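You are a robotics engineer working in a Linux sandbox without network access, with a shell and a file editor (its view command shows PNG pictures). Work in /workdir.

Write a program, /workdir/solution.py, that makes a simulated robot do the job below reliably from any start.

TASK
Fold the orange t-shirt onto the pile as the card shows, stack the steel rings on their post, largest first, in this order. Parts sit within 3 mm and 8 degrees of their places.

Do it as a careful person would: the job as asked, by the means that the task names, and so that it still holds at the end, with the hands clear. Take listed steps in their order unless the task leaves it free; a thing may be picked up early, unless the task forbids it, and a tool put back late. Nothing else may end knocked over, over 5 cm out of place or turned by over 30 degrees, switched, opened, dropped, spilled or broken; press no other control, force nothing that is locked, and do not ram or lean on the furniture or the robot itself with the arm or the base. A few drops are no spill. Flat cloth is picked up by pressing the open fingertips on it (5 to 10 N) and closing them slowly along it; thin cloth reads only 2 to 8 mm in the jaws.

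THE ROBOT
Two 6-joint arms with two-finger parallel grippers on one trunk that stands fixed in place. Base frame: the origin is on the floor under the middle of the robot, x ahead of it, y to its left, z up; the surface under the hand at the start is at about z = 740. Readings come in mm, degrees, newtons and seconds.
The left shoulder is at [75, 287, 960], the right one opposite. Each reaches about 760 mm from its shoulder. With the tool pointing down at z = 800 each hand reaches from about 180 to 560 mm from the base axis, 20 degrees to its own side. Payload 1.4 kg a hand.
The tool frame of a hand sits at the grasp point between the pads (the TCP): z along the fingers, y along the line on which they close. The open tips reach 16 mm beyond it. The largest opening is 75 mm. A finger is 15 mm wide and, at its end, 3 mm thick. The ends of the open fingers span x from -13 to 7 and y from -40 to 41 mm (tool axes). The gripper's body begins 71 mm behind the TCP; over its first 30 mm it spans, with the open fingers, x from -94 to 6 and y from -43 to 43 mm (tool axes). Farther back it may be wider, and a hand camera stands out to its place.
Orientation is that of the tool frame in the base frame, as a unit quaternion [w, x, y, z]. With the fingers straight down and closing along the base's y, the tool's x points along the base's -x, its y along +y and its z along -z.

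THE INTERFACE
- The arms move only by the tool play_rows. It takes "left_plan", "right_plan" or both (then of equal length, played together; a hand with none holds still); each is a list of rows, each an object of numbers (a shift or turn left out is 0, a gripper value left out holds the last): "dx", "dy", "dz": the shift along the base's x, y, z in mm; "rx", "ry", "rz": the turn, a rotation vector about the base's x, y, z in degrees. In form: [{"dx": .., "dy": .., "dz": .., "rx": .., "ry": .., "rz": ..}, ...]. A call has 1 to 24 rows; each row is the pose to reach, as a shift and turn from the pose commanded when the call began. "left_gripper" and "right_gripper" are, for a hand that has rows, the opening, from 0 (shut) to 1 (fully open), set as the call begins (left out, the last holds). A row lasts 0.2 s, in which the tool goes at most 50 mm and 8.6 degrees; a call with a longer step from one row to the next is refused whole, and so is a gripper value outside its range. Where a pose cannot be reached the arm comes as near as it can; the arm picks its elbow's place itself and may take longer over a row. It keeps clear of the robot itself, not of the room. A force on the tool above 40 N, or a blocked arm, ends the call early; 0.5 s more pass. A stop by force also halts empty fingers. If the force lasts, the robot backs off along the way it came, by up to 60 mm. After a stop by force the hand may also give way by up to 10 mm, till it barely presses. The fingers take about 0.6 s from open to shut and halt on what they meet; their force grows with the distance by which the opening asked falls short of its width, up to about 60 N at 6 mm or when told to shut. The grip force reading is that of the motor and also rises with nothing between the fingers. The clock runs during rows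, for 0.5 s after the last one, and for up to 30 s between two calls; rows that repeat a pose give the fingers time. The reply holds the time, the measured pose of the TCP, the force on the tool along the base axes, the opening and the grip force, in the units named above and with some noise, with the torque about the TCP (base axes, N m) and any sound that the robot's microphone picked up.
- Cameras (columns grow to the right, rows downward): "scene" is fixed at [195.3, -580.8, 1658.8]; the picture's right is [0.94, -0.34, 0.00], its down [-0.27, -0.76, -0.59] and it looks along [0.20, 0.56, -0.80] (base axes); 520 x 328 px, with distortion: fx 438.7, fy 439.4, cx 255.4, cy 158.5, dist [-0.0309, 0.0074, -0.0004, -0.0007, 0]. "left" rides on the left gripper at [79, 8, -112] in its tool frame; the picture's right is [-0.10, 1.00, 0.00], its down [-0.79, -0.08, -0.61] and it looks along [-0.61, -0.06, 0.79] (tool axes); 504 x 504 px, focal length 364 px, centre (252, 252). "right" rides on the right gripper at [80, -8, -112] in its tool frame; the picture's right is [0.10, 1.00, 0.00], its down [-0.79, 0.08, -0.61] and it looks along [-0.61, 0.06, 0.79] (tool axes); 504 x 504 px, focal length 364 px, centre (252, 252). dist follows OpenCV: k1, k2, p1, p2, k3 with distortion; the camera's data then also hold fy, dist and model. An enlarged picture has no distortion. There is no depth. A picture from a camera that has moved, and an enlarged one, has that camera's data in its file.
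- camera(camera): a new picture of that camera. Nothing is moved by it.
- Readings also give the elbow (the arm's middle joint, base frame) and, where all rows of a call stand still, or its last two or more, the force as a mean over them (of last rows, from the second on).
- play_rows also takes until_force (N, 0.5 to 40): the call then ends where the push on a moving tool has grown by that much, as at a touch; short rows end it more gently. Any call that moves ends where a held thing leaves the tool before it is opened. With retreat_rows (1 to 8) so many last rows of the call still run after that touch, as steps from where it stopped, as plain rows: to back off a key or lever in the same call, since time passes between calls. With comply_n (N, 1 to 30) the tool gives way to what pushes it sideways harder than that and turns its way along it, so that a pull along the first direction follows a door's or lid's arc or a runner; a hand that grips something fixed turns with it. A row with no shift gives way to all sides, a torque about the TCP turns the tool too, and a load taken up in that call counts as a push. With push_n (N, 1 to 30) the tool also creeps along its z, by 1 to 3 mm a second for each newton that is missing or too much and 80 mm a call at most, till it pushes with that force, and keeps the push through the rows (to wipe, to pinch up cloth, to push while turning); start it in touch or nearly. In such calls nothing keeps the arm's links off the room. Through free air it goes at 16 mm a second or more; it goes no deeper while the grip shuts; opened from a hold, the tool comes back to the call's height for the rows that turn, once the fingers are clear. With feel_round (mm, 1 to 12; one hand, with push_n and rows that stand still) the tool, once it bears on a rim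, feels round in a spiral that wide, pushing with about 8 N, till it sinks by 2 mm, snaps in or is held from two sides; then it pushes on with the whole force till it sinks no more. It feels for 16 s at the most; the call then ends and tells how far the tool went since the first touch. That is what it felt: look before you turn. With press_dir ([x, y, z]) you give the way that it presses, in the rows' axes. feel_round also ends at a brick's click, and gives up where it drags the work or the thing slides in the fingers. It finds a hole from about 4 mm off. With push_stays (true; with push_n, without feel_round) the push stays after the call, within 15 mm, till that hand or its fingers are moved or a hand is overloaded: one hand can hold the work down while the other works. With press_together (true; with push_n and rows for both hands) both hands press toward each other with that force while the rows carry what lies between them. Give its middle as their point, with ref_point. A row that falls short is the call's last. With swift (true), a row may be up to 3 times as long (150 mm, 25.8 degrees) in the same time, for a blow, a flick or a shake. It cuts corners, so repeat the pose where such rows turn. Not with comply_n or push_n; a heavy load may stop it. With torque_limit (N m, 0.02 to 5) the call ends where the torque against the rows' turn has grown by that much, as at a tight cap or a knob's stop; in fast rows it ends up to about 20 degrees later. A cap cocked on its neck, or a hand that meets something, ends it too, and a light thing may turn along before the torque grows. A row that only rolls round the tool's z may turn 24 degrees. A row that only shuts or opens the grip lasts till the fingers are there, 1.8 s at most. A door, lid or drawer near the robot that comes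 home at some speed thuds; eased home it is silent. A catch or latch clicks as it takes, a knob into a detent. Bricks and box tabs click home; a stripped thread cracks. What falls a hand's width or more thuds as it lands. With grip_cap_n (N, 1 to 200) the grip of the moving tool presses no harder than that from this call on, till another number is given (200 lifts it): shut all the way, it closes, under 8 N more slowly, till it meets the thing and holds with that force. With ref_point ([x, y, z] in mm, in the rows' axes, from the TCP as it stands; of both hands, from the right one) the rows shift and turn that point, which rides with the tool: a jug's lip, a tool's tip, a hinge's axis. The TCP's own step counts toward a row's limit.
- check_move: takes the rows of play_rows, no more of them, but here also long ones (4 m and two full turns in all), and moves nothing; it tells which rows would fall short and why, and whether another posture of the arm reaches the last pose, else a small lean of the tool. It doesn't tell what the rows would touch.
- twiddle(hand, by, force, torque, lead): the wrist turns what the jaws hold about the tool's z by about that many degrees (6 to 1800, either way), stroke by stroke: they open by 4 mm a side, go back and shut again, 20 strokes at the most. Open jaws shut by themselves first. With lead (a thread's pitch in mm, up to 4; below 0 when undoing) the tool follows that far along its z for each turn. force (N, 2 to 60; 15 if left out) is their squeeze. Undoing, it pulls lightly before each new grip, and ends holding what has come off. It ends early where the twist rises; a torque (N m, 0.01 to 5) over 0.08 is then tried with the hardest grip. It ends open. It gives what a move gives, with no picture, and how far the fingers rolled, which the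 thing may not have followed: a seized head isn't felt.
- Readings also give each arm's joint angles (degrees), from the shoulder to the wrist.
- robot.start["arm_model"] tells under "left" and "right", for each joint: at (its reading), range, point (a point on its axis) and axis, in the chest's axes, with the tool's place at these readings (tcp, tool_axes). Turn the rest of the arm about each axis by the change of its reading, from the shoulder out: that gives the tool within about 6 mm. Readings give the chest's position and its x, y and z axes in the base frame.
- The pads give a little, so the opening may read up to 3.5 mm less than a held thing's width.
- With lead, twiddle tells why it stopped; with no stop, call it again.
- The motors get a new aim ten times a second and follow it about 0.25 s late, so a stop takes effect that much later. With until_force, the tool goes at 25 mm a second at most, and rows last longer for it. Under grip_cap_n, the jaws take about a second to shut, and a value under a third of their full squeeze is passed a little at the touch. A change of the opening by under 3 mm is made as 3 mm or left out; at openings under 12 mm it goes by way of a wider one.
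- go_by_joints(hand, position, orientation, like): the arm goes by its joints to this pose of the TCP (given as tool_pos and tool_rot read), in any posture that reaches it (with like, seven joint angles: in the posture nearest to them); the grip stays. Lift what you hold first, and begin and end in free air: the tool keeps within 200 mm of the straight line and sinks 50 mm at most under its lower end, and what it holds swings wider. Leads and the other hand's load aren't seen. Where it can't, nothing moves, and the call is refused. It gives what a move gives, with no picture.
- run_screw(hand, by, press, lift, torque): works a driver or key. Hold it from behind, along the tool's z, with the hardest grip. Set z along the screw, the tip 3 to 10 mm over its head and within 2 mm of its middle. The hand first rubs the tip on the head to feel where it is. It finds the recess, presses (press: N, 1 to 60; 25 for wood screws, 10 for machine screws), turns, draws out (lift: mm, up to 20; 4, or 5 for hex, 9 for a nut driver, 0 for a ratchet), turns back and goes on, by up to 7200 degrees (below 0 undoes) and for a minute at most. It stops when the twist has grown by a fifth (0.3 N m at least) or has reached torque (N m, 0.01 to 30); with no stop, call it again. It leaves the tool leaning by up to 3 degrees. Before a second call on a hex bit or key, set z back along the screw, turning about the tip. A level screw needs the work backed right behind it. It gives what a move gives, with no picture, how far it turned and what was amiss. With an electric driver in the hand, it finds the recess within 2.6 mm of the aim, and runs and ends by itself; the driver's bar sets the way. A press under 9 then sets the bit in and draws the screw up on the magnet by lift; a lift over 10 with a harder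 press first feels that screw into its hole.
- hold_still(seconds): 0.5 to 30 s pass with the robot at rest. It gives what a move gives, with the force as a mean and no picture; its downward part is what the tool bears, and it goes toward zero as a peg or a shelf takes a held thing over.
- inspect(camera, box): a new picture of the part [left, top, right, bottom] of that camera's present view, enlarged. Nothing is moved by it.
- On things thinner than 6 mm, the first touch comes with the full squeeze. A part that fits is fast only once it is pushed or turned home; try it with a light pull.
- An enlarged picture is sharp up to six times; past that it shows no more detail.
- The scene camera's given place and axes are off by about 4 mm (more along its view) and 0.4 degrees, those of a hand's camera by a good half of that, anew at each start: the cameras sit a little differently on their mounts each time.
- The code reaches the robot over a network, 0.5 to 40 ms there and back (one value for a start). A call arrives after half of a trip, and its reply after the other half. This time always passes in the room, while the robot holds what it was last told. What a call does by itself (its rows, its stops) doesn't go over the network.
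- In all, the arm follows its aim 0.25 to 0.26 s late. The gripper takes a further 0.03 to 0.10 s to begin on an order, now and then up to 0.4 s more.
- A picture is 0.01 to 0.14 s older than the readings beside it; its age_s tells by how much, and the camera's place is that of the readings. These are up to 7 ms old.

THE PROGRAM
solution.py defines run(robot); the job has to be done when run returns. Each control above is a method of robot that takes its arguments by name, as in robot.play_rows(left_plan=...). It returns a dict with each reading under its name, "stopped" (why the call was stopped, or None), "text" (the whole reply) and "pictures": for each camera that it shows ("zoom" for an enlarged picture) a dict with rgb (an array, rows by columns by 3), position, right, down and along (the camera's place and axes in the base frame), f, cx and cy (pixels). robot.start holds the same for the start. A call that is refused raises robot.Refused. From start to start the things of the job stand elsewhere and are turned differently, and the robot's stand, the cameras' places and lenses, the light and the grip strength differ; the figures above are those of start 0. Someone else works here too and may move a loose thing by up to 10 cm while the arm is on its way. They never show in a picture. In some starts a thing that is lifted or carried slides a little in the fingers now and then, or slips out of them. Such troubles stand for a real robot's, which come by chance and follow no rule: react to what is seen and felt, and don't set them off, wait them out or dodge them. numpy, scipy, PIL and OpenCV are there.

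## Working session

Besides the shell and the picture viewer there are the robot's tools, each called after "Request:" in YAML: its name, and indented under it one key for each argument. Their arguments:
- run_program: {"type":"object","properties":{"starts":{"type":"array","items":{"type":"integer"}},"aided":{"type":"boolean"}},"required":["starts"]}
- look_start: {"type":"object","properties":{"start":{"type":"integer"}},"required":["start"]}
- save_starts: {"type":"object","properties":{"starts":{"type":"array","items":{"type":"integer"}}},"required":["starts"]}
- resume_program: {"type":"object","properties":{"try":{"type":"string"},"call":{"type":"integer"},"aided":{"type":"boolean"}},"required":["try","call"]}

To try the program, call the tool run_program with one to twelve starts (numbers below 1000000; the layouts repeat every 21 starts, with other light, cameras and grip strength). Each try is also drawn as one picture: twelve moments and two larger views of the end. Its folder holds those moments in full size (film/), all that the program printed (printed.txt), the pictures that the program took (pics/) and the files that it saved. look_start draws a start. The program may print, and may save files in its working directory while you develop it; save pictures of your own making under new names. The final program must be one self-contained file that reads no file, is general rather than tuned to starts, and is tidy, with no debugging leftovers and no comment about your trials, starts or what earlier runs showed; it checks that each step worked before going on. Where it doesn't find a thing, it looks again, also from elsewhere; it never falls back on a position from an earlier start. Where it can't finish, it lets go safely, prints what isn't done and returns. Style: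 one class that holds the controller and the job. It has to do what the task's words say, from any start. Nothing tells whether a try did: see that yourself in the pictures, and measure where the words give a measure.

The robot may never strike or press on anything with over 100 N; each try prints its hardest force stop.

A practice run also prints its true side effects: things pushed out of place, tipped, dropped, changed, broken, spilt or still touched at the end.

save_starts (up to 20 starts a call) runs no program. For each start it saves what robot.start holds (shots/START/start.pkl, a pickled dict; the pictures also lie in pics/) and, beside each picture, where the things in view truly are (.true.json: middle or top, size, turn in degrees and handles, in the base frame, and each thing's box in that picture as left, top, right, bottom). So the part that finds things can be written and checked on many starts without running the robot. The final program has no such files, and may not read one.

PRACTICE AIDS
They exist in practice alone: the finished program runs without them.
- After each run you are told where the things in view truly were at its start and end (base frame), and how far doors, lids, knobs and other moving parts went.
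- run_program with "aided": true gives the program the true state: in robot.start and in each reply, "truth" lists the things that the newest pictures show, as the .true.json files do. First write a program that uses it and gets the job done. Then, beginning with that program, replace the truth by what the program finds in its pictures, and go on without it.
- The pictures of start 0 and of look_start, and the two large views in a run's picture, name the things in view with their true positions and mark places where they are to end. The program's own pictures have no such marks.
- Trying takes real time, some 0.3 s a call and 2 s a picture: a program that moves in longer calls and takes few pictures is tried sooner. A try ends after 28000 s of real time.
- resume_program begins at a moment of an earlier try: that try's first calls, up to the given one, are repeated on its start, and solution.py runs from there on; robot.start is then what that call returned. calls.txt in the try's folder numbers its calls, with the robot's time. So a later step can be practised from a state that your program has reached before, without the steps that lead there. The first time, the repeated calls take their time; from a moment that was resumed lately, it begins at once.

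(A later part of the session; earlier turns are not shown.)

```bash
cd /workdir && cat src/20_sight.py src/30_cloth_sight.py
```

```text
    # --------------------------------------------------------------- pictures

    def look(self, camera, box=None):
        """A picture with its camera's place; the box, if given, is enlarged."""
        if box is None:
            picture = self.call('camera', camera=camera)['pictures'][camera]
        else:
            box = [int(side) for side in box]
            picture = self.call('inspect', camera=camera, box=box)['pictures']['zoom']
        pivot = self.state.get(camera + '_tool_pos', picture['position'])
        return dict(rgb=np.asarray(picture['rgb'], np.float32), eye=vec(*picture['position']),
                    axes=np.column_stack([picture[k] for k in ('right', 'down', 'along')]),
                    f=picture['f'], centre=vec(picture['cx'], picture['cy']) - 0.5,
                    pivot=vec(*pivot), on_hand=camera in HANDS)

    @staticmethod
    def corrected(view, swing, shift=0):
        """The view of a camera that is truly turned about its pivot, and shifted, by this much."""
        rot = turn(swing)
        return dict(view, axes=rot @ view['axes'],
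                    eye=view['pivot'] + shift + rot @ (view['eye'] - view['pivot']))

    @staticmethod
    def project(view, points):
        d = (points - view['eye']) @ view['axes']
        return view['f'] * d[..., :2] / np.maximum(d[..., 2:], 1) + view['centre']

    @staticmethod
    def ground(view, pixels, height):
        """Where the rays through pixels meet a level."""
        flat = (pixels - view['centre']) / view['f']
        rays = np.concatenate([flat, np.ones_like(flat[..., :1])], -1) @ view['axes'].T
        return view['eye'] + rays * (height - view['eye'][2]) / np.minimum(rays[..., 2:], -1e-3)

    @staticmethod
    def sample(image, pixels):
        grid = pixels.astype(np.float32)
        return cv2.remap(image, grid[..., 0], grid[..., 1], cv2.INTER_LINEAR,
                         borderMode=cv2.BORDER_REPLICATE)

    def traced(self, view, points, tangents):
        """Pixels of an outline, and its normals there."""
        pixels = self.project(view, points)
        along = self.project(view, points + 0.01 * tangents) - pixels
        along /= np.linalg.norm(along, axis=-1, keepdims=True) + 1e-12
        return pixels, along[..., ::-1] * [-1, 1]

    @staticmethod
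    def tones(view):
        return np.log(cv2.GaussianBlur(view['rgb'], (0, 0), 0.8) + 25)

    def grain(self, view):
        """The direction of the edge at each pixel, as a doubled angle that fades where there is none."""
        gy, gx = np.gradient(self.tones(view), axis=(0, 1))
        xx, xy, yy = (cv2.GaussianBlur((a * b).sum(2), (0, 0), 0.9)
                      for a, b in ((gx, gx), (gx, gy), (gy, gy)))
        return np.dstack([xx - yy, 2 * xy]) / (xx + yy + 6e-4)[..., None]

    def evidence(self, view, grain, points, tangents):
        """For each of many outlines, how well it lies on edges: from 0 to 1."""
        pixels, normal = self.traced(view, points, tangents)
        seen = self.sample(grain, pixels)
        fit = seen[..., 0] * (normal[..., 0] ** 2 - normal[..., 1] ** 2)
        fit += seen[..., 1] * 2 * normal[..., 0] * normal[..., 1]
        return (fit * ((pixels >= 0) & (pixels < grain.shape[1::-1])).all(-1)).mean(-1)

    def snap(self, image, outline, start, spread, reaches, least, falling=False):
        """Fits the parameters of an outline to the nearest edges across it.

        Gives them with the share of the outline that ends up on an edge."""
        x = start
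        for reach in reaches:
            pixels, normal = outline(x)
            steps = np.arange(-reach - 0.75, reach + 0.8, 0.5)
            cuts = self.sample(image, pixels[:, None] + normal[:, None] * steps[:, None])
            rise = cuts[:, 2:] - cuts[:, :-2]
            power = -rise if falling else np.linalg.norm(rise, axis=-1)
            steps, index = steps[1:-1], np.arange(len(pixels))
            best = np.clip((power / (1 + (steps / reach) ** 2)).argmax(1), 1, len(steps) - 2)
            a, b, c = (power[index, best + k] for k in (-1, 0, 1))
            across = steps[best] + np.clip(0.25 * (a - c) / np.minimum(a - 2 * b + c, -1e-9), -1, 1)
            found = pixels + normal * across[:, None]
            good = (b > least) & ((found > 2) & (found < vec(*image.shape[1::-1]) - 3)).all(1)

            def misses(x):
                off = ((outline(x)[0] - found) * normal).sum(1)[good] / (0.3 + 0.1 * reach)
                return np.r_[np.sign(off) * np.sqrt(np.log1p(off ** 2)), (x - start) / spread]

            x = least_squares(misses, x, x_scale=spread, max_nfev=15).x
        return x, (np.abs(misses(x)[:-len(x)]) < 1.3).sum() / len(pixels)

    @staticmethod
    def in_sight(view, pixels):
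        """Which pixels lie in the picture and clear of the camera's own shut fingers."""
        across, down = np.moveaxis((pixels - view['centre']) / view['f'], -1, 0)
        clear = (np.abs(across) > 0.72 * (down + 0.21)) & (down < 0.38) | (not view['on_hand'])
        return clear & ((pixels >= 2) & (pixels < vec(*view['rgb'].shape[1::-1]) - 3)).all(-1)

    def from_above(self, view, image, height, xs, ys):
        """An image of the view laid on a level, the places of its pixels, and which of them are seen."""
        places = np.dstack(np.meshgrid(np.arange(*xs), np.arange(*ys), [height], indexing='ij'))
        pixels = self.project(view, places)
        return self.sample(image, pixels), places, self.in_sight(view, pixels)

    # ----------------------------------------------------------- seeing cloth

    @staticmethod
    def cloth(view):
        """1 where the picture shows orange cloth, print and all, else 0."""
        red, green, blue = cv2.split(cv2.GaussianBlur(view['rgb'], (0, 0), 0.8))
        warm = ((red - blue > 0.46 * (red + 10)) & (green > 0.36 * red) & (red > 50)).astype(np.uint8)
        warm = cv2.morphologyEx(warm, cv2.MORPH_OPEN, np.ones((3, 3)))
        outlines = cv2.findContours(warm, cv2.RETR_EXTERNAL, cv2.CHAIN_APPROX_NONE)[0]
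        return cv2.drawContours(warm, outlines, -1, 1, cv2.FILLED).astype(np.float32)

    def rim(self, view):
        """The pixels at which the cloth borders on the bare table."""
        cloth = self.cloth(view)
        bare = ((view['rgb'].min(2) > 60) & (cloth == 0)).astype(np.uint8)
        bare = cv2.dilate(cv2.erode(bare, np.ones((3, 3))), np.ones((9, 9)))
        pixels = np.argwhere((cv2.dilate(cloth, np.ones((3, 3))) > cv2.erode(cloth, np.ones((3, 3))))
                             & (bare > 0))[:, ::-1]
        return pixels[self.in_sight(view, pixels)]

    @staticmethod
    def frame(pose):
        """Origin on the table, and axes, of a thing at x, y and yaw."""
        return vec(pose[0], pose[1], TABLE), turn([0, 0, pose[2]])

    def local(self, pose, points):
        origin, axes = self.frame(pose)
        return ((points - origin) @ axes)[..., :2]

    @staticmethod
    def outside(points, outline):
        """How far points lie outside an outline; below zero within it."""
        sides = np.roll(outline, -1, 0) - outline
        ways = points[:, None] - outline
        ways -= np.clip((ways * sides).sum(-1) / (sides ** 2).sum(-1), 0, 1)[..., None] * sides
        nearest = np.linalg.norm(ways, axis=-1).argmin(1)
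        way, side = ways[np.arange(len(points)), nearest], sides[nearest]
        return np.linalg.norm(way, axis=1) * np.sign(side[:, 0] * way[:, 1] - side[:, 1] * way[:, 0])

    def locate(self, view, outline, height):
        """The rough pose at which an outline covers cloth best, and how well it does: up to 1."""
        cloth, places, seen = self.from_above(view, self.cloth(view), height, (0, 900, 4), (-600, 800, 4))
        signs, middle, best = np.float32((2 * cloth - 1) * seen), outline.mean(0), (None, -1)
        for yaw in range(-28, 29, 4):
            rot = turn([0, 0, yaw])[:2, :2]
            corners = np.int32((outline - middle) @ rot.T / 4 + 90.5)[:, ::-1]
            stamp = cv2.fillPoly(np.zeros((181, 181), np.float32), [corners], 1)
            scores = cv2.filter2D(signs, -1, 2 * stamp - cv2.dilate(stamp, np.ones((15, 15))),
                                  borderType=cv2.BORDER_CONSTANT)
            scores /= cv2.dilate(stamp, np.ones((15, 15))).sum()
            if scores.max() > best[1]:
                place = places.reshape(-1, 3)[scores.argmax(), :2] - rot @ middle
                best = vec(*place, yaw), scores.max()
        return best

    def fit_outline(self, views, outline, height, poses, trust=1.0, known=None):
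        """One pose of an outline that suits all views, each of which has shown it at a rough pose.

        Also gives how the first view's camera is truly turned and shifted."""
        rims = []
        for view, pose in zip(views, poses):
            pixels = self.rim(view)
            near = np.abs(self.outside(self.local(pose, self.ground(view, pixels, height)), outline)) < 30
            rims.append(pixels[near][::1 + near.sum() // 200])
        doubts = np.concatenate([np.repeat([3.0 if view['on_hand'] else 0.4, 4.0], 3) for view in views])

        def misses(x, scale):
            off = np.concatenate([
                self.outside(self.local(x, self.ground(self.corrected(view, *skew), pixels, height)), outline)
                for view, pixels, skew in zip(views, rims, x[3:].reshape(-1, 2, 3))])
            return np.r_[np.sign(off) * np.sqrt(np.log1p((off / scale) ** 2)), trust * x[3:] / doubts,
                         [] if known is None else (x[:3] - known) * (3, 3, 15)]

        x = np.r_[poses[0], 0 * doubts]
        for scale in (15, 5, 2):
            x = least_squares(misses, x, args=[scale], max_nfev=20).x
        return x[:3], x[3:9].reshape(2, 3)

    def fit_box(self, points, yaw, size):
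        """Pose and size of the rectangle, about this large and turned by about this yaw, that a rim follows."""
        centre, _, angle = cv2.minAreaRect(np.float32(points[:, :2]))
        pose = vec(*centre, (angle - yaw + 45) % 90 - 45 + yaw)
        x = least_squares(lambda x: np.r_[self.outside(self.local(x, points), BOX * x[3:]), x[3:] - size],
                          np.r_[pose, np.ptp(self.local(pose, points), axis=0)], loss='soft_l1', f_scale=3).x
        return x[:3], x[3:]

    def fit_part(self, view, outline, pose, spot):
        """Where a spot on a flat outline, expected at a pose, lies in a view from close by; or None."""
        points = self.local(pose, self.ground(view, self.rim(view), TABLE + 3))
        points = points[apart(points, spot) < 110][::4]
        if len(points) < 60:
            return None
        shift = min(np.mgrid[-64:65:8, -64:65:8].reshape(2, -1).T,
                    key=lambda shift: np.abs(self.outside(points[::3] - shift, outline)).clip(0, 10).mean())
        fit = least_squares(
            lambda x: np.r_[self.outside(spot + (points - x[:2] - spot) @ turn([0, 0, x[2]])[:2, :2], outline), x[2]],
            vec(*shift, 0), loss='soft_l1', f_scale=3)
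        origin, axes = self.frame(pose)
        return origin + axes[:, :2] @ (spot + fit.x[:2]) if (np.abs(fit.fun) < 7).mean() > 0.7 else None

    def print_in(self, view, height):
        """Pose of the folded shirt whose round print, half of it yellow, is wholly in view; or None."""
        (red, green, blue), cloth = cv2.split(cv2.GaussianBlur(view['rgb'], (0, 0), 0.8)), self.cloth(view) > 0
        if not cloth.any():
            return None
        yellow = (green / (red + 1) > 0.45 + np.median((green / (red + 1))[cloth]) / 2) & (blue < 0.7 * green)
        yellow, places, seen = self.from_above(view, np.float32(yellow & cloth), height, (140, 540), (-480, 100))
        yellow = cv2.morphologyEx(np.float32(yellow * seen > 0.5), cv2.MORPH_OPEN, np.ones((3, 3)))
        middle = places.reshape(-1, 3)[cv2.blur(yellow, (61, 61)).argmax()]
        points = places[(yellow > 0) & (apart(places, middle) < 60), :2]
        if not 1300 < len(points) < 3600:
            return None
        diagonal = np.linalg.eigh(np.cov(points.T))[1][:, 1]
        return vec(*points.mean(0), (heading(diagonal) + 45) % 180 - 90)
```

```bash
cd /workdir && cat dev/base.py dev/c.py dev/c2.py mkc.sh ed.py grid.py mont2.py
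```

```text
# ---------------------------------------------------------------- dev
import os,sys,time,pickle
np.set_printoptions(precision=1, suppress=True, linewidth=170)
A=vec; rv=turn
def quiet(): sys.stdout=open('log.txt','w',buffering=1)
def startno(): return int(os.getcwd().split('start')[1].split('_')[0])
def save(name,rgb): cv2.imwrite(name,np.ascontiguousarray(rgb[...,::-1]))
def proj(pic,P):
    d=np.atleast_2d(P)-pic['position']
    z=d@pic['along']; x=d@pic['right']/z; y=d@pic['down']/z
    if 'dist' in pic:
        k1,k2,p1,p2,k3=pic['dist']; r2=x*x+y*y; g=1+k1*r2+k2*r2**2+k3*r2**3
        x,y=x*g+2*p1*x*y+p2*(r2+2*x*x),y*g+p1*(r2+2*y*y)+2*p2*x*y
    return np.c_[pic['f']*x+pic['cx'],pic.get('fy',pic['f'])*y+pic['cy']]
class Dev(Job):
    n=0; t0=time.time()
    def call(s,name,**a):
        r=Job.call(s,name,**a); s.n+=1
        if r.get('stopped'): print('STOP',s.n,r['stopped'])
        ex={k:v for k,v in r.items() if not k.startswith(('left_','right_','chest','stop','hardest')) and 'joints allow' not in k and 'own' not in k and k not in('clock','text','pictures','truth','arm_model','taken')}
        if ex: print('NOTE',s.n,str(ex)[:300])
        return r
    def cam(s,c): return s.call('camera',camera=c)['pictures'][c]
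    def zoom(s,box,c='scene'): return s.call('inspect',camera=c,box=[int(b) for b in box])['pictures']['zoom']
    def tcp(s,h): return np.array(s.state[h+'_tool_pos'],float)
    def truth(s,name):
        for t in s.state.get('truth',[]):
            if t['name']==name: return t
    def log(s,tag,h='left'):
        st=s.state; p,R=s.pose(h); g,G=s.pose(h,s.goal[h])
        print(f"[{s.n}] {tag} t={st['clock']} rt={time.time()-s.t0:.0f} tip={p} err={p-g} {turn_of(R@G.T)} z={R[:,2].round(2).tolist()} F={st[h+'_force']} o={st[h+'_opening']}",flush=True)
    def check(s,name):
        d={k:v for k,v in s.__dict__.items() if k!='robot'}; d['state']={k:v for k,v in s.state.items() if k!='pictures'}
        pickle.dump(d,open(f'ck_{name}.pkl','wb')); print('CHECK',name,s.n)
    @classmethod
    def resume(c,robot,path):
        s=c.__new__(c); s.__dict__.update(pickle.load(open(path,'rb'))); s.robot=robot; s.state.update(robot.start); return s
class C(Dev):
    k=0; tag=''
    def T(s):
        t=s.truth('orange t-shirt'); s.lastT=t or getattr(s,'lastT',None); return s.lastT
    def tl(s,pose=None):
        t=s.T(); P=np.array(t['own_corners']+[t['neck']],float)
        if pose is not None: P[:,:2]=s.local(pose,P)
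        return (P-[0,0,740]).astype(int).tolist(),'top',t['top_z']-740
    def keep(s,name,view):
        s.k+=1; pickle.dump(dict(view,rgb=view['rgb'].astype(np.uint8),truth=s.state.get('truth'),poses={h:s.pose(h) for h in HANDS},shirt=s.shirt,pile=s.pile),open(f'v{s.k:03d}_{name}.pkl','wb'))
    def look(s,c,box=None):
        v=Job.look(s,c,box); s.keep(s.tag+c,v); return v
    def snapshot(s,name,hands=HANDS):
        ims=[s.cam(h)['rgb'][:330] for h in hands]; save(name+'.png',np.vstack(ims)[::-1,::-1])
    def top(s,view,name,z,xs=(150,710),ys=(0,450),base=740,marks=()):
        im=s.from_above(view,view['rgb'],z,xs,ys)[0].clip(0,255).astype(np.uint8).copy()
        for pose,outline in marks:
            o,ax=s.frame(pose); P=o[:2]+outline@ax[:2,:2].T-[xs[0],ys[0]]; cv2.polylines(im,[np.int32(P[:,::-1])],True,(0,0,255),1)
        im=im[::-1,::-1].copy(); cv2.putText(im,f"top {s.T()['top_z']-base:.0f}",(5,len(im)-8),0,.9,(0,0,255),2); save(name+'.png',im)
    no=0
    def overview(s,y):
        v=Job.overview(s,y); s.top(v,f'o{s.no}',748); print(f'o{s.no}',*s.tl()); s.no+=1; return v
    def follow_shirt(s):
        v=Job.follow_shirt(s); P=s.local(s.shirt,s.ground(v,s.rim(v),745)); P=P[(P[:,1]<0)&(P[:,1]>-200)]
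        print('  shirt',s.shirt,'fold',[int(-P[abs(P[:,0]-u)<8,1].min(initial=0)) for u in (20,140,260,340,400)]); return v
    def measure(s,*a):
        p,z,r=Job.measure(s,*a); P=s.local(p,r); P=P[abs(P[:,1])<190]
        us=np.linspace(-z[0]/2+20,z[0]/2-35,5)
        print('  box',p,z,'ends',np.percentile(P[:,0],(1,99)),'L',[int(P[abs(P[:,0]-u)<8,1].max(initial=0)) for u in us],'R',[int(-P[abs(P[:,0]-u)<8,1].min(initial=0)) for u in us]); return p,z,r
    def fit_part(s,v,outline,pose,spot):
        r=Job.fit_part(s,v,outline,pose,spot); print('  cuff',r if r is None else s.local(pose,r)-spot); return r
    def true_pose(s):
        t=s.T(); c=np.array(t['own_corners']); o=(c[0]+c[1])/2; return A(*o[:2],heading(t['neck']-o))
    def fit_outline(s,*a,**k):
        r=Job.fit_outline(s,*a,**k); print('  outline',r[0],r[1].ravel()); return r
    def take_edge(s,*a):
        r=Job.take_edge(s,*a); s.snapshot(s.tag+'0'); print('  held',r if r is None else np.array(r).round().tolist(),*s.tl(a[0])); return r
    def brief(s,tag,hands):
        print(f'  [{s.n}] {tag} t={s.state["clock"]} rt={time.time()-s.t0:.0f}',*[f"| {s.pose(h)[0]} e{s.miss(h)} z{s.pose(h)[1][:2,2].round(1)} Fz{s.state[h+'_force'][2]} o{s.opening(h)}" for h in hands])
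    def touch_down(s,t,*a,**k):
        r=Job.touch_down(s,t,*a,**k); s.brief(f'down {list(s.drag.values())}',t); return r
    def pinch(s,t,*a):
        if s.tag in('h','t'): s.snapshot(s.tag+'p')
        r=Job.pinch(s,t,*a); s.brief('shut',t)
        return r
    def corner(s,*a):
        r=Job.corner(s,*a); print('  corner',r,end=''); return r
    def shove(s,*a):
        Job.shove(s,*a); print('  shoved',a); s.brief('up',[a[0]])
    def fold_hem(s,hem,*a):
        s.check('hem'); s.tag='h'; s.ref=hem; r=Job.fold_hem(s,hem,*a); s.tag=''; return r
    def turn_over(s,*a):
        s.check('turn'); s.tag='t'; s.ref=s.tp; s.ref0=a[0]; print('  turn',a); r=Job.turn_over(s,*a); s.tag=''; return r
    def carry(s,*a,**k):
        r=Job.carry(s,*a,**k); s.brief('carried',HANDS)
        if len(a[0])==3 and s.tag=='t': s.snapshot('tl'); print('  lifted',*s.tl(s.ref0))
        if len(a[0])==9 and s.tag=='t': s.snapshot('tm')
        if k.get('hold')==3: s.snapshot('t1'); print('  hang',*s.tl(s.ref))
        return r
    def let_go(s,hands,*a):
        s.brief('laid',hands)
        if len(hands)==2:
            s.snapshot(s.tag+'2'); print('  laid',*s.tl(s.ref))
        Job.let_go(s,hands,*a)
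        if len(hands)==2: s.snapshot(s.tag+'3'); print('  freed',*s.tl(s.ref))
    def fold_side(s,side,cuff):
        r=Job.fold_side(s,side,cuff); s.cam('left'); print('  turned',side,r,*s.tl(s.shirt)); return r
    def rect(s,tag):
        s.cam('right'); t=s.T(); print(' ',tag,'top',t['top_z']-782,s.local(s.tp,np.array(t['corners'])).astype(int).tolist(),'neck',s.tl(s.tp)[0][4])
    def pat(s):
        o,ax=s.frame(s.pile); h='right'; s.park('left'); rot=attitude(s.pile[2],0,-20)
        for u,v in ((-78,-40),(-78,40)):
            p=o+ax@(u,v,62)
            s.travel({h:(p+50*UP,rot)},OPEN); Job.touch_down(s,{h:(p,rot)},5,LEVEL); z=s.pose(h)[0][2]; s.move({h:(p+50*UP,rot)},pace=30); s.rect(f'pat {u} {v} z{z:.0f}')
    rn=0
    def over(s,place):
        v=Job.over(s,place)
        if s.tag!='p':
            x,y=s.pile[:2].astype(int); s.top(v,f'res{s.rn}',800,(x-170,x+170),(y-170,y+170),782); s.rn+=1
            t=s.T(); print('RESULT rect',s.local(s.tp,np.array(t['corners'])).astype(int).tolist(),'own',*s.tl(s.tp),'pile',s.tp)
        return v
    rec=[]
    def drive(s,goals,width=None,hold=0,force=FREE):
        q0={h:s.joints(h) for h in goals}; l0=dict(s.load); r=Job.drive(s,goals,width,hold,force)
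        for h in goals: s.rec.append(dict(n=s.n,h=h,q0=q0[h],way=np.array(goals[h]),hold=hold,force=s.load[h],before=l0[h],sent=s.sent[h],q=s.joints(h),ok=r,F=s.state[h+'_force'],sag=s.sag(h,goals[h][-1],s.load[h])))
        return r
    def print_in(s,*a):
        r=Job.print_in(s,*a); print('  print',r); return r
    def find_pile(s):
        s.tag='p'; Job.find_pile(s); s.tag=''; print('pile',s.pile,'true',s.tp,'err',s.local(s.tp,s.pile),round(s.pile[2]-s.tp[2],1))
    def call(s,name,**a):
        r=Dev.call(s,name,**a)
        for t in r.get('truth',[]):
            if t['name'].startswith('folded') and t['centre'][2]>765: s.tp=A(*t['centre'][:2],t['yaw']+90)
        return r
    def side_view(s):
        x,y=s.pile[:2]; s.park('right'); s.travel({'left':(A(x+10,y+200,825),attitude(-90,0,35))},OPEN,hold=1); save('side.png',s.cam('left')['rgb'][60:400][::-1,::-1])

import traceback
def run(robot):
    quiet(); b=C(robot); k=startno()//21%12
    b.o=dict(short=(40,28)[k%2],bite=(42,54)[k//2%2],tilt=(10,22,16)[k%3],slide=(0.6,1.0)[k//6],lean=(0,20,-15)[k//4],low=(26,34)[k//3%2],force=(4,8)[(k+k//2)%2]); print(b.o)
    try:
        try: b.fold_shirt()
        except Unfinished as e: print('UNFINISHED',e)
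        b.pat(); b.over(b.perch); b.side_view()
    except Exception: print(traceback.format_exc())
    pickle.dump(b.rec,open('rec.pkl','wb'))
#!/bin/bash
cd /workdir; ./mk.sh src/00_head.py src/10_motion.py src/20_sight.py src/30_cloth_sight.py src/35_fold.py src/40_rings.py dev/base.py dev/c.py "$@"
def sub(path,a,b,n=1):
    s=open(path).read(); assert s.count(a)>=1,(path,a); open(path,'w').write(s.replace(a,b) if n==0 else s.replace(a,b,n))
def cut(path,start,end,new):
    s=open(path).read(); i=s.index(start); j=s.index(end,i) if end else len(s); open(path,'w').write(s[:i]+new+s[j:])
H,M,V,S,F,R,C='src/00_head.py','src/10_motion.py','src/20_sight.py','src/30_cloth_sight.py','src/35_fold.py','src/40_rings.py','dev/c.py'
import sys,glob,cv2,numpy as np,re
# grid.py runprefix names(,) cols scale
ds=sorted(glob.glob(f'runs/{sys.argv[1]}*'),key=lambda d:(d.split('_')[0],int(re.search(r'start(\d+)',d).group(1)))); ims=[]; sc=float(sys.argv[4]); cols=int(sys.argv[3])
for d in ds:
    for n in sys.argv[2].split(','):
        for f in sorted(glob.glob(f'{d}/{n}.png')):
            im=cv2.resize(cv2.imread(f),None,fx=sc,fy=sc,interpolation=cv2.INTER_AREA)
            cv2.putText(im,d[5:].replace('start','')+' '+f.split('/')[-1][:-4],(3,14),0,.45,(0,255,0),1); ims.append(im)
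H=max(i.shape[0] for i in ims); W=max(i.shape[1] for i in ims)
ims=[np.pad(i,((0,H-i.shape[0]),(0,W-i.shape[1]),(0,0))) for i in ims]
while len(ims)%cols: ims.append(ims[0]*0)
cv2.imwrite('pics/m.png',np.vstack([np.hstack(ims[i:i+cols]) for i in range(0,len(ims),cols)]))
import sys,cv2,numpy as np
# mont2.py run starts names scale
run,sts,names,sc=sys.argv[1],sys.argv[2].split(','),sys.argv[3].split(','),float(sys.argv[4])
rows=[]
for s in sts:
    r=[]
    for n in names:
        im=cv2.imread(f'runs/{run}_start{s}/{n}.png')
        if im is None: im=np.zeros((660,504,3),np.uint8)
        if len(sys.argv)>5: im=im[:330] if sys.argv[5]=='a' else im[330:]
        im=cv2.resize(im,None,fx=sc,fy=sc,interpolation=cv2.INTER_AREA); cv2.putText(im,s+' '+n,(3,14),0,.45,(0,255,0),1); r.append(im)
    H=max(i.shape[0] for i in r); rows.append(np.hstack([np.pad(i,((0,H-i.shape[0]),(0,0),(0,0))) for i in r]))
W=max(i.shape[1] for i in rows)
cv2.imwrite('pics/m.png',np.vstack([np.pad(i,((0,0),(0,W-i.shape[1]),(0,0))) for i in rows]))
```

```bash
cd /workdir && cat src/40_rings.py; cat dev/r2.py; grep -n "def left_behind" -A22 src_025/35_fold.py; grep -n "def turn_over" -A45 src_025/35_fold.py; grep -n "def turn_over" -A40 src_030/35_fold.py
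```

```text
    # ---------------------------------------------------------- seeing rings

    @staticmethod
    def ring_edges(centre, size, eye, rot=np.eye(3), count=48):
        """The rim and the hole on a ring's top face, and its lower rim where it faces the eye."""
        toward = (eye - centre) @ rot
        bearing = np.arctan2(toward[..., 1:2], toward[..., :1])
        whole = np.linspace(0, 2 * np.pi, count, endpoint=False)
        angle = bearing + np.r_[whole, whole[::2], np.linspace(-1, 1, count // 4)]
        radius = np.repeat([size / 2, HOLE / 2, size / 2], [count, count // 2, count // 4])
        level = np.repeat([THICK / 2, -THICK / 2], [count + count // 2, count // 4]) + 0 * angle
        points = np.stack([radius * np.cos(angle), radius * np.sin(angle), level], -1)
        tangents = np.stack([-np.sin(angle), np.cos(angle), 0 * angle], -1)
        return centre[..., None, :] + points @ rot.T, tangents @ rot.T

    def fit_ring(self, view, size, guesses, spread):
        """The best of the guessed centres, refined: centre, tilt, and how well it fits."""
        scores = self.evidence(view, self.grain(view), *self.ring_edges(guesses, size, view['eye']))

        def outline(x):
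            return self.traced(view, *self.ring_edges(x[:3], size, view['eye'], turn([*x[3:], 0]), 96))

        x, share = self.snap(self.tones(view), outline, np.r_[guesses[scores.argmax()], 0, 0],
                             spread, (6, 3, 2, 2), 0.03)
        return x[:3], x[3:], share

    @staticmethod
    def blueness(view):
        rgb = cv2.GaussianBlur(view['rgb'], (0, 0), 0.7)
        return (rgb[..., 2] - rgb[..., 0]) / (rgb[..., 2] + rgb[..., 0] + 30)

    def rough_plate(self, view):
        """Centre and turn of the largest blue patch on the table that is about the plate's size."""
        count, labels, stats, _ = cv2.connectedComponentsWithStats(
            cv2.morphologyEx((self.blueness(view) > 0.25).astype(np.uint8), cv2.MORPH_CLOSE, np.ones((5, 5))))
        for i in 1 + np.argsort(-stats[1:, 4]):
            points = self.ground(view, np.argwhere(labels == i)[:, ::-1], PLATE_TOP)[:, :2]
            centre, sides, angle = cv2.minAreaRect(points.astype(np.float32))
            if np.abs(vec(*sides) - PLATE).max() < 12:
                return vec(*centre, PLATE_TOP), angle
        return None

    def fit_plate(self, view, centre, axes, doubt):
        """The post's foot, the plate's axes and how well they fit, all as this camera reads them."""
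        run = np.linspace(-0.47, 0.47, 30)[:, None]
        ways = [turn([0, 0, 90 * k])[:, 0] for k in range(4)]
        points = PLATE * np.vstack([run * way + np.cross(way, UP) / 2 for way in ways])
        tangents = np.repeat(ways, len(run), 0)

        def outline(x):
            rot = turn(x[3:]) @ axes
            return self.traced(view, x[:3] + points @ rot.T, tangents @ rot.T)

        x, share = self.snap(self.blueness(view), outline, np.r_[centre, 0, 0, 0],
                             vec(15, 15, 10, doubt, doubt, 2 * doubt), (36, 16, 6, 3, 2), 0.05, falling=True)
        return x[:3], turn(x[3:]) @ axes, share

    def rings_in(self, view, plate):
        """What looks like a loose ring in a view from above, each with the clutter around it."""
        rgb, places, seen = self.from_above(view, view['rgb'], TABLE + THICK, (300, 790), (-540, 200))
        grain = self.grain(dict(rgb=rgb)) * seen[..., None]
        x, y = np.meshgrid(*[np.arange(-36, 37)] * 2)
        double, radii = 2 * np.arctan2(y, x), np.arange(13, 33)

        def circle(radius):
            band = np.exp(-2 * (np.hypot(x, y) - radius) ** 2)
            return sum(cv2.filter2D(grain[..., k], -1, band * part(double) / band.sum())
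                       for k, part in enumerate((np.cos, np.sin)))

        scores = np.dstack([circle(radius) for radius in radii]) + 0.4 * circle(HOLE / 2)[..., None]
        best, rings = scores.max(2) * (apart(places, plate) > 38), []
        while best.max() > 0.6:
            peak = np.unravel_index(best.argmax(), best.shape)
            size = min(RINGS, key=lambda size: abs(np.log(size / 2 / radii[scores[peak].argmax()])))
            rings.append(dict(centre=places[peak] - UP * THICK / 2, size=size, score=best.max()))
            best[apart(places, places[peak]) < size / 2 + 12] = 0
        clutter = self.clutter(rgb, places, seen, plate, rings)
        for ring in rings:
            others = apart(clutter, ring['centre']) > ring['size'] / 2 + 2
            ring['clutter'] = clutter[others] - flat(ring['centre'])
        return rings

    @staticmethod
    def clutter(rgb, places, seen, plate, rings):
        """Points on all that isn't bare table, each at the height that it may reach."""
        tone = np.log(cv2.GaussianBlur(rgb, (0, 0), 2) + 10)
        tone -= np.median(tone[seen & (places[..., 0] > 430) & (places[..., 0] < 680)], axis=0)
        odd = ((np.ptp(tone, axis=2) > 0.13) | (tone.mean(2) < -1.0)) & seen
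        tops = TALL * cv2.morphologyEx(odd.astype(np.uint8), cv2.MORPH_OPEN, np.ones((9, 9)))
        known = [(ring['centre'], ring['size'] / 2, TABLE + THICK) for ring in rings]
        known += [(plate, 40, PLATE_TOP), (plate, RINGS[0] / 2, PLATE_TOP + 36), (plate, 7, PLATE_TOP + POST)]
        for centre, radius, _ in known:
            tops[apart(places, centre) < radius + 18] = 0
        for centre, radius, top in known:
            tops[apart(places, centre) < radius] = top
        points = np.dstack([places[..., :2], tops])[::5, ::5].reshape(-1, 3)
        return points[points[:, 2] > 0]

    def survey(self, viewpoints):
        """Looks over the post and the rings with the right hand's camera."""
        self.park('left')
        views = []
        for x, y in viewpoints:
            self.travel({'right': (vec(x, y, 975), attitude(0))}, 0, hold=1)
            view = self.look('right')
            plate = self.rough_plate(view)
            views.append((view, plate))
            self.plate = self.plate or plate
        self.loose = [] if self.plate is None else [
            ring for view, plate in views for ring in self.rings_in(view, (plate or self.plate)[0])]

    # --------------------------------------------------------- stacking rings

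    def room(self, place, rot, width, clutter):
        """The least gap between the hand, with its fingertips at a place, and what stands around."""
        shell = [(x, side * (width / 2 + 3 + 0.3 * back), 16 - back) for back in np.linspace(0, 87, 8)
                 for x in (7, -3 - 0.45 * back, -13 - 0.93 * back) for side in (1, -1)]
        shell += [(x, y, -71) for x in (-94, -44, 6) for y in (-25, 0, 25)]
        shell += [(x, y, z) for x in (30, 62, 98) for y in (-26, 0, 26) for z in (-95, -130)]
        points = place + (shell - TIP) @ rot.T
        centre, axes = self.frame(self.pile)
        pile = [centre + axes @ (u, v, TALL + 10 - TABLE) for u in np.linspace(-125, 125, 26)
                for v in np.linspace(-105, 105, 22)]
        things = np.vstack([clutter, pile])
        things = things[apart(things, place) < 200]
        gaps = np.maximum(apart(points[:, None], things), points[:, None, 2] - things[:, 2])
        return gaps.min(initial=100)

    def grasp_for(self, hand, centre, size, clutter, leans=LEANS, bend=48):
        """Room, lean and attitude of the most upright grasp that the hand has room for."""
        place, bearing, best = flat(centre) + (TABLE + 3) * UP, self.bearing(hand, centre), None
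        for lean in leans:
            for swing in (0, 20, -20, 40, -40, 60, -60, 80, -80, 100, -100):
                rot = attitude(bearing + swing, 0, lean)
                if self.can_reach(hand, place, rot, bend):
                    grasp = self.room(place, rot, min(size + 22, OPEN), clutter), lean, rot
                    if grasp[0] > 12:
                        return grasp
                    best = grasp if best is None or grasp[0] > best[0] + 2 else best
        return best

    def best_grasp(self, ring):
        """Hand, lean and attitude for taking a ring; the right hand, upright, if it can."""
        clutter, options = ring['clutter'] + flat(ring['centre']), []
        for hand in ('right', 'left'):
            grasp = (self.grasp_for(hand, ring['centre'], ring['size'], clutter)
                     or self.grasp_for(hand, ring['centre'], ring['size'], clutter, LEANS[-2:], 36))
            if grasp:
                options.append((grasp[1] + 10 * (hand == 'left') + 5 * max(12 - grasp[0], 0), hand, *grasp[1:]))
            if options and options[0][0] < 10:
                break
        if not options:
            raise Unfinished('a ring lies out of reach')
        return min(options, key=lambda option: option[0])[1:]

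    def ring_near(self, hand, size, centre, span):
        """The ring of this size that lies on the table about here, as the hand's camera sees it."""
        steps = np.linspace(-span, span, 2 * span // 3 * 2 + 1)
        guesses = flat(centre) + [(x, y, TABLE + THICK / 2) for x in steps for y in steps]
        found, _, share = self.fit_ring(self.look(hand), size, guesses, vec(6, 6, 5, 4, 4))
        return found if share > 0.5 and abs(found[2] - TABLE - THICK / 2) < 26 else None

    def holds(self, hand, size):
        return abs(self.opening(hand) - size + 1.5) < 3.5

    @staticmethod
    def tips_for(centre, lean, rot, height=0):
        """Where the fingertips hold a ring on the table, or the place this high on their way to it."""
        low = flat(centre + rot @ (TIP - (-4 + 0.12 * lean, 0, 12))) + (TABLE + 0.17 * lean) * UP
        return low + rot[:, 2] * height / rot[2, 2]

    def pick_ring(self, ring):
        """Takes a ring off the table, looking at it on the way down. Gives the hand and its lean."""
        size = ring['size']
        for _ in range(3):
            hand, lean, rot = self.best_grasp(ring)
            self.park('right' if hand == 'left' else 'left')
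            self.travel({hand: (self.tips_for(ring['centre'], lean, rot, CARRY - TABLE), rot)},
                        min(size + 22, OPEN), hold=1)
            centre = self.ring_near(hand, size, ring['centre'], 45)
            if centre is None:
                return None
            ring['centre'] = centre
            if self.can_reach(hand, self.tips_for(centre, lean, rot), rot):
                break
        self.move({hand: (self.tips_for(centre, lean, rot, 32), rot)}, pace=25, hold=1)
        self.settle([hand], 5, 1)
        centre = self.ring_near(hand, size, centre, 18)
        if centre is not None:
            self.touch_down({hand: (self.tips_for(centre, lean, rot), rot)}, 2)
            self.grip([hand], 0, 2)
            if not self.holds(hand, size):
                self.grip([hand], min(size + 22, OPEN), 2)
        self.rise(hand)
        return (hand, lean) if self.holds(hand, size) else None

    def bring_near(self, ring, hand, lean):
        """Puts the held ring down left of the pile, where the right hand can take it upright."""
        size = ring['size']
        tops = [(other['centre'], TABLE + THICK) for other in self.loose if other['size'] != size]
        clutter = np.array([flat(centre) + (x, y, top) for centre, top in tops + [(self.plate[0], TALL)]
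                            for x in (-30, 0, 30) for y in (-30, 0, 30)])
        spots = [vec(x, self.pile[1] + y, TABLE + THICK / 2)
                 for x in range(280, 440, 30) for y in range(165, 320, 30)]
        for spot in sorted(spots, key=lambda spot: apart(spot, self.plate[0])):
            if apart(clutter, spot).min() < 60:
                continue
            down = self.grasp_for(hand, spot, size, clutter, [lean])
            up = self.grasp_for('right', spot, size, clutter, [0], 56)
            if down and up and min(down[0], up[0]) > 12:
                break
        else:
            raise Unfinished('no free place to take a ring afresh')
        place, rot = self.tips_for(spot, lean, down[2]), down[2]
        self.travel({hand: (flat(place) + CARRY * UP, rot)})
        if not self.holds(hand, size):
            return False
        self.move({hand: (place + 25 * UP, rot)}, pace=25)
        self.touch_down({hand: (place, rot)}, 2)
        self.grip([hand], min(size + 22, OPEN), 2)
        self.rise(hand)
        ring.update(centre=spot, clutter=clutter - flat(spot))
        return True

    def sight_post(self):
        """Finds the post from close by, in the attitude in which the rings will go onto it."""
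        foot, angle = self.plate
        grasps = (self.grasp_for('right', foot, RINGS[0], np.zeros((0, 3)), [0], bend) for bend in (56, 48, 36))
        rot = next(filter(None, grasps), (0, 0, attitude(self.bearing('right', foot))))[2]
        self.travel({'right': (flat(foot) + CARRY * UP, rot)}, OPEN, hold=1)
        foot, angle = self.rough_plate(self.look('right')) or self.plate
        self.move({'right': (foot + (POST + 14) * UP, rot)}, pace=25, hold=1)
        view = self.look('right', CLOSE_UP)
        foot, angle = self.rough_plate(view) or (foot, angle)
        foot, axes, share = self.fit_plate(view, foot, turn([0, 0, angle]), 4)
        self.rise('right')
        if share < 0.6:
            raise Unfinished('the post was not found')
        self.plate, self.post = (foot, angle), (foot, axes, rot)

    def sight_hole(self, size):
        """The lower mouth of the held ring's hole in the tool, the way from it to the post's top,
        and the ring's tilt against the plate."""
        view = self.look('right', CLOSE_UP)
        tcp, rot = self.pose('right', point=TCP)
        foot, axes, plate_share = self.fit_plate(view, *self.post[:2], 1.5)
        guesses = tcp + [(x, y, z) for x in range(-22, 12) for y in range(-4, 5) for z in range(0, 26)] @ rot.T
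        centre, tilt, ring_share = self.fit_ring(view, size, guesses, vec(4, 4, 4, 5, 5))
        if min(plate_share, ring_share) < 0.4:
            return None
        normal = turn([*tilt, 0])[:, 2]
        mouth = centre - normal * THICK / 2
        level = turn(np.degrees(np.cross(axes[:, 2], UP)))
        self.post = foot, axes, self.post[2]
        return ((mouth - tcp) @ rot, level @ (foot + POST * axes[:, 2] - mouth),
                np.degrees(np.cross(normal, axes[:, 2])))

    def line_up(self, size, rot):
        """Brings the held ring's hole just over the post, by sight. Gives the gap that is left."""
        hand, mouth = 'right', vec(-5, 0, 18)
        self.move({hand: (self.post[0] + (POST + 18) * UP, rot)}, pace=20, point=mouth, hold=1)
        for tried in range(8):
            seen = self.sight_hole(size) if self.holds(hand, size) else None
            if seen is None:
                return None
            mouth, way, tilt = seen
            if tried and -11 < way[2] and np.hypot(*way[:2]) < 1 + 0.15 * tried:
                return -way[2]
            if not tried and np.linalg.norm(tilt) > 3:
                rot = turn(tilt * min(1, 10 / np.linalg.norm(tilt))) @ rot
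            place = self.pose(hand, point=mouth)[0] + way + (6 if tried else 8) * UP
            self.goal[hand] = self.solve(hand, place, rot, self.goal[hand], mouth)
            self.alight([hand])
        return None

    def thread_ring(self, size, seat):
        """Lowers the held ring over the post and leaves it at its seat."""
        hand, (foot, _, rot) = 'right', self.post
        self.travel({hand: (flat(foot) + CARRY * UP, rot)})
        for _ in range(4):
            gap = self.line_up(size, rot) if self.holds(hand, size) else None
            if gap is not None:
                self.nudge(hand, -(gap + 18) * UP)
                seen = self.sight_hole(size) if self.holds(hand, size) else None
                if seen is not None and seen[1][2] > 7 and np.hypot(*seen[1][:2]) < 3.5:
                    self.nudge(hand, flat(seen[1]) - max(POST - seat - seen[1][2], 1) * UP, 8)
                    self.grip([hand], min(size + 16, OPEN), 2)
            self.rise(hand)
            if not self.holds(hand, size):
                break

    def is_stacked(self, size, seat):
        """Whether a ring of this size lies level on the post at its seat."""
        foot, axes, rot = self.post
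        self.move({'right': (foot + (POST + 28) * UP, rot)}, OPEN, hold=1)
        view = self.look('right', CLOSE_UP)
        foot, axes, _ = self.fit_plate(view, foot, axes, 1.5)
        place = foot + (seat + THICK / 2) * axes[:, 2]
        guesses = place + [(x, y, 0) for x in range(-3, 4) for y in range(-3, 4)]
        centre, _, share = self.fit_ring(view, size, guesses, vec(3, 3, 3, 3, 3))
        self.rise('right')
        return share > 0.45 and np.linalg.norm(centre - place) < 6

    def stack_ring(self, size, seat):
        def promise(ring):
            return ring['score'] - 0.3 * sum(apart(ring['centre'], place) < 30 for place in self.missed)

        ring = max((ring for ring in self.loose if ring['size'] == size), key=promise, default=None)
        if ring is None:
            return False
        self.missed.append(ring['centre'])
        for _ in range(3):
            grasp = self.pick_ring(ring)
            if grasp is None:
                return False
            if grasp == ('right', 0):
                self.thread_ring(size, seat)
                if not self.holds('right', size):
                    return self.is_stacked(size, seat)
            if not self.bring_near(ring, *grasp):
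                return False
        return False

    def stack_rings(self):
        viewpoints = [[(400, -80), (400, -260)], [(430, -170), (370, 0), (380, -330)]]
        for tried in range(2):
            if self.plate is None:
                self.survey(viewpoints[tried])
        if self.plate is None:
            raise Unfinished('the post was not found')
        self.sight_post()
        for count, size in enumerate(RINGS):
            self.missed = []
            for tried in range(6):
                if self.stack_ring(size, count * THICK):
                    break
                self.survey(viewpoints[tried % 2])
            else:
                raise Unfinished(f'the {size:.0f} mm ring is not on the post')
            self.loose = [ring for ring in self.loose if ring['size'] != size]
H='right'
class R2(Dev):
    def keep(s,name,view): 
        s.k+=1; pickle.dump(dict(view,rgb=view['rgb'].astype(np.uint8),rot=s.pose(H)[1],truth=s.state.get('truth'),post=s.post,opening=s.opening(H)),open(f'v{s.k:03d}_{name}.pkl','wb'))
    def look(s,c,box=None):
        v=Job.look(s,c,box); s.keep('zoom' if box else c,v); return v
    def tr(s,size): return [A(*t['centre'],t['tilt']) for t in s.state.get('truth',[]) if 'ring' in t['name'] and t['size'][0]==size]
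    def survey(s,vp):
        Job.survey(s,vp); print('survey',s.plate,[(int(r['size']),r['centre'][:2].astype(int).tolist(),round(float(r['score']),2)) for r in s.loose])
    def fit_ring(s,v,size,*a):
        r=Job.fit_ring(s,v,size,*a); print(f'  ring v{s.k}',r[0],r[1],round(r[2],2),'true',s.tr(size)); return r
    def fit_plate(s,*a):
        r=Job.fit_plate(s,*a); print('  plate',r[0],np.degrees(r[1][:2,2]),round(r[2],2)); return r
    def sight_hole(s,size):
        r=Job.sight_hole(s,size)
        if r: t=s.tr(size); print('  HOLE mouth',r[0],'way',r[1],'tilt',r[2],'miss',s.miss(H),'F',s.state['right_force'],'TOP',t and t[0][:3]+r[1]-6*UP)
        return r
    def best_grasp(s,ring):
        r=Job.best_grasp(s,ring); print('PICK',ring['size'],ring['centre'],r[0],r[1],round((heading(r[2][:,1])-90-s.bearing(r[0],ring['centre'])+180)%360-180)); return r
    def pick_ring(s,ring):
        r=Job.pick_ring(s,ring); s.log(f'picked {r}',r[0] if r else H); return r
    def touch_down(s,t,*a,**k):
        Job.touch_down(s,t,*a,**k)
        for h in t: s.log('down',h)
    def is_stacked(s,*a):
        r=Job.is_stacked(s,*a); s.log(f'STACKED {a} {r}',H); return r
def run(robot):
    quiet(); b=R2(robot); b.k=0
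    b.park('left'); b.travel({H:(A(300,-200,990),attitude(0))},0); b.cam(H); T=b.state['truth']; b.cam('scene')
    t=max([t for t in T+b.state['truth']+robot.start['truth'] if t['name'].startswith('folded')],key=lambda t:t['centre'][2]); b.pile=(A(*t['centre'][:2],0),rv([0,0,t['yaw']+90]))
    try: b.stack_rings()
    except Unfinished as e: print('UNFINISHED',e)
199:    def left_behind(self, hand, edge, reach):
200-        """What share of the table under a lifted hand is still covered with cloth."""
201-        view, (origin, axes) = self.look(hand), self.frame(edge)
202-        along, across = np.meshgrid(np.arange(4, reach, 2), np.arange(35, 80, 2) * SIDE[hand])
203-        points = origin + np.dstack([along, across, 5 + 0 * along]) @ axes.T
204-        return self.sample(self.cloth(view), self.project(view, points)).mean()
205-
206-    def turn_over(self, collar, length, half):
207-        """Hangs the packet from its shoulders and lays it on the pile, fold first."""
208-        o = self.o
209-        width, tilt, inside, force = o['top']
210-        held = self.take_edge(collar, half, width, tilt, inside, force, 4)
211-        if held is None:
212-            return False
213-        (ends, sides, levels), taken = held, 9 + inside + width * np.cos(np.radians(tilt))
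214-        hang, spread = length - taken, sides + (2, -2)
215-        self.carry([self.pair(collar, ends + 6 * k, levels + 6 + 22 * k, spread, tilt) for k in (1, 2, 3)], hold=1)
216-        left = [self.left_behind(hand, collar, 30) for hand in HANDS]
217-        self.carry([self.pair(collar, ends + (taken - ends) * share + 18, 72 + (hang + 14) * share, spread,
218-                              tilt + (-25 - tilt) * share) for share in np.linspace(0, 1, 9)[1:]])
219-        spread = spread - spread.mean()
220-        near = -PILE[0] / 2 - o['drag']
221-        here, there = self.ahead(collar, taken + 18), self.ahead(self.pile, near)
206:    def turn_over(self, collar, length, half):
207-        """Hangs the packet from its shoulders and lays it on the pile, fold first."""
208-        o = self.o
209-        width, tilt, inside, force = o['top']
210-        held = self.take_edge(collar, half, width, tilt, inside, force, 4)
211-        if held is None:
212-            return False
213-        (ends, sides, levels), taken = held, 9 + inside + width * np.cos(np.radians(tilt))
214-        hang, spread = length - taken, sides + (2, -2)
215-        self.carry([self.pair(collar, ends + 6 * k, levels + 6 + 22 * k, spread, tilt) for k in (1, 2, 3)], hold=1)
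216-        left = [self.left_behind(hand, collar, 30) for hand in HANDS]
217-        self.carry([self.pair(collar, ends + (taken - ends) * share + 18, 72 + (hang + 14) * share, spread,
218-                              tilt + (-25 - tilt) * share) for share in np.linspace(0, 1, 9)[1:]])
219-        spread = spread - spread.mean()
220-        near = -PILE[0] / 2 - o['drag']
221-        here, there = self.ahead(collar, taken + 18), self.ahead(self.pile, near)
222-        pitch = vec(np.interp(self.pile[1], (-230, -130), (42, 30)), 29)
223-        self.carry([self.pair(here + (there - here) * share, 0, hang + 86, spread, -25, 29 + (pitch - 29) * share)
224-                    for share in (1 - np.cos(np.linspace(0, np.pi, 19)[1:])) / 2], hold=3)
225-        end = PILE[0] / 2 - taken + o['over']
226-        last = self.trailing(self.pile, end + 30, 62, spread, 50)
227-        path = [self.pair(self.pile, near, hang + 86 - k * 14, spread, -25, pitch) for k in (1, 2, 3)]
228-        path += [self.pair(self.pile, near + (end - near) * (1 - (1 - share) ** 1.6),
229-                           42 + o['low'] + (hang + 2 - o['low']) * (1 - share) ** 1.15, spread, -25 + (last + 25) * share, pitch)
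230-                 for share in np.linspace(0, 1, 17)[1:]]
231-        self.carry(path)
232-        self.let_go(HANDS, self.frame(self.pile)[1][:, 0], o['open'], taken + 10, o['up'])
233-        return True
234-
235-    def ahead(self, pose, distance):
236-        return pose + distance * vec(*self.frame(pose)[1][:2, 0], 0)
237-
238-    def fold_shirt(self):
239-        self.bend, o = 52, self.o
240-        self.find_shirt()
241-        for side in (-1, 1):
242-            for _ in range(3):
243-                if self.fold_side(side):
244-                    break
245-                self.follow_shirt()
246-            if side < 0:
247-                self.follow_shirt()
248-        strip, size, _ = self.measure(self.ahead(self.shirt, LENGTH / 2), STRIP, 5, 5)
249-        hem = self.ahead(strip, -size[0] / 2)
250-        way = vec(235 - hem[0], max(-75, min(140 - hem[1], 0)), 0)
251-        press = self.frame(self.ahead(hem, 228))[0]
238:    def turn_over(self, fold, length, half):
239-        """Hangs the packet from its fold and lays it on the pile, collar first."""
240-        o = self.o
241-        width, tilt, inside, low = o['bite'], 5, -4, o['low']
242-        held = self.take_edge(fold, half, -1, width, tilt, inside, 4, 0.4)
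243-        if held is None:
244-            return False
245-        (ends, sides, levels), taken = held, inside + width
246-        hang, spread, back = length - taken, sides + (2, -2), -taken - 70
247-        self.carry([self.pair(fold, ends - 4 * k, levels + 6 + 22 * k, spread, tilt) for k in (1, 2, 3)], hold=1)
248-        self.carry([self.pair(fold, ends - 12 + (back + 12 - ends) * share, 76 + (hang + 10) * share, spread,
249-                              tilt + (-30 - tilt) * share ** 1.5) for share in np.linspace(0, 1, 10)[1:]])
250-        spread = spread - spread.mean()
251-        far, end = 132, 116 - hang + 0.6 * (low - 26)
252-        here, there = self.ahead(fold, back), self.ahead(self.pile, far)
253-        pitch = vec(np.interp(self.pile[1], (-230, -130), (42, 30)), 29)
254-        self.carry([self.pair(here + (there - here) * share, 0, hang + 86, spread, -30, 29 + (pitch - 29) * share)
255-                    for share in (1 - np.cos(np.linspace(0, np.pi, 19)[1:])) / 2], hold=3)
256-        path = [self.over_pile(far, height, spread) for height in np.linspace(hang + 86, hang + 32, 5)[1:]]
257-        path += [self.over_pile(end + (far - end) * rest ** 1.6, 42 + low + (hang - 10 - low) * rest ** 1.15, spread)
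258-                 for rest in np.linspace(1, 0, 19)[1:]]
259-        self.carry(path)
260-        self.let_go(HANDS, 10 * UP, o['open'])
261-        return True
262-
263-    def ahead(self, pose, distance):
264-        return pose + distance * vec(*self.frame(pose)[1][:2, 0], 0)
265-
266-    def fold_sides(self):
267-        cuff = self.find_shirt()
268-        for side in (-1, 1):
269-            for _ in range(4):
270-                if cuff is not None and self.fold_side(side, cuff):
271-                    break
272-                cuff = self.cuff(side)
273-            else:
274-                raise Unfinished('a sleeve could not be folded in')
275-            if side < 0:
276-                self.follow_shirt()
277-            cuff = None
278-
```

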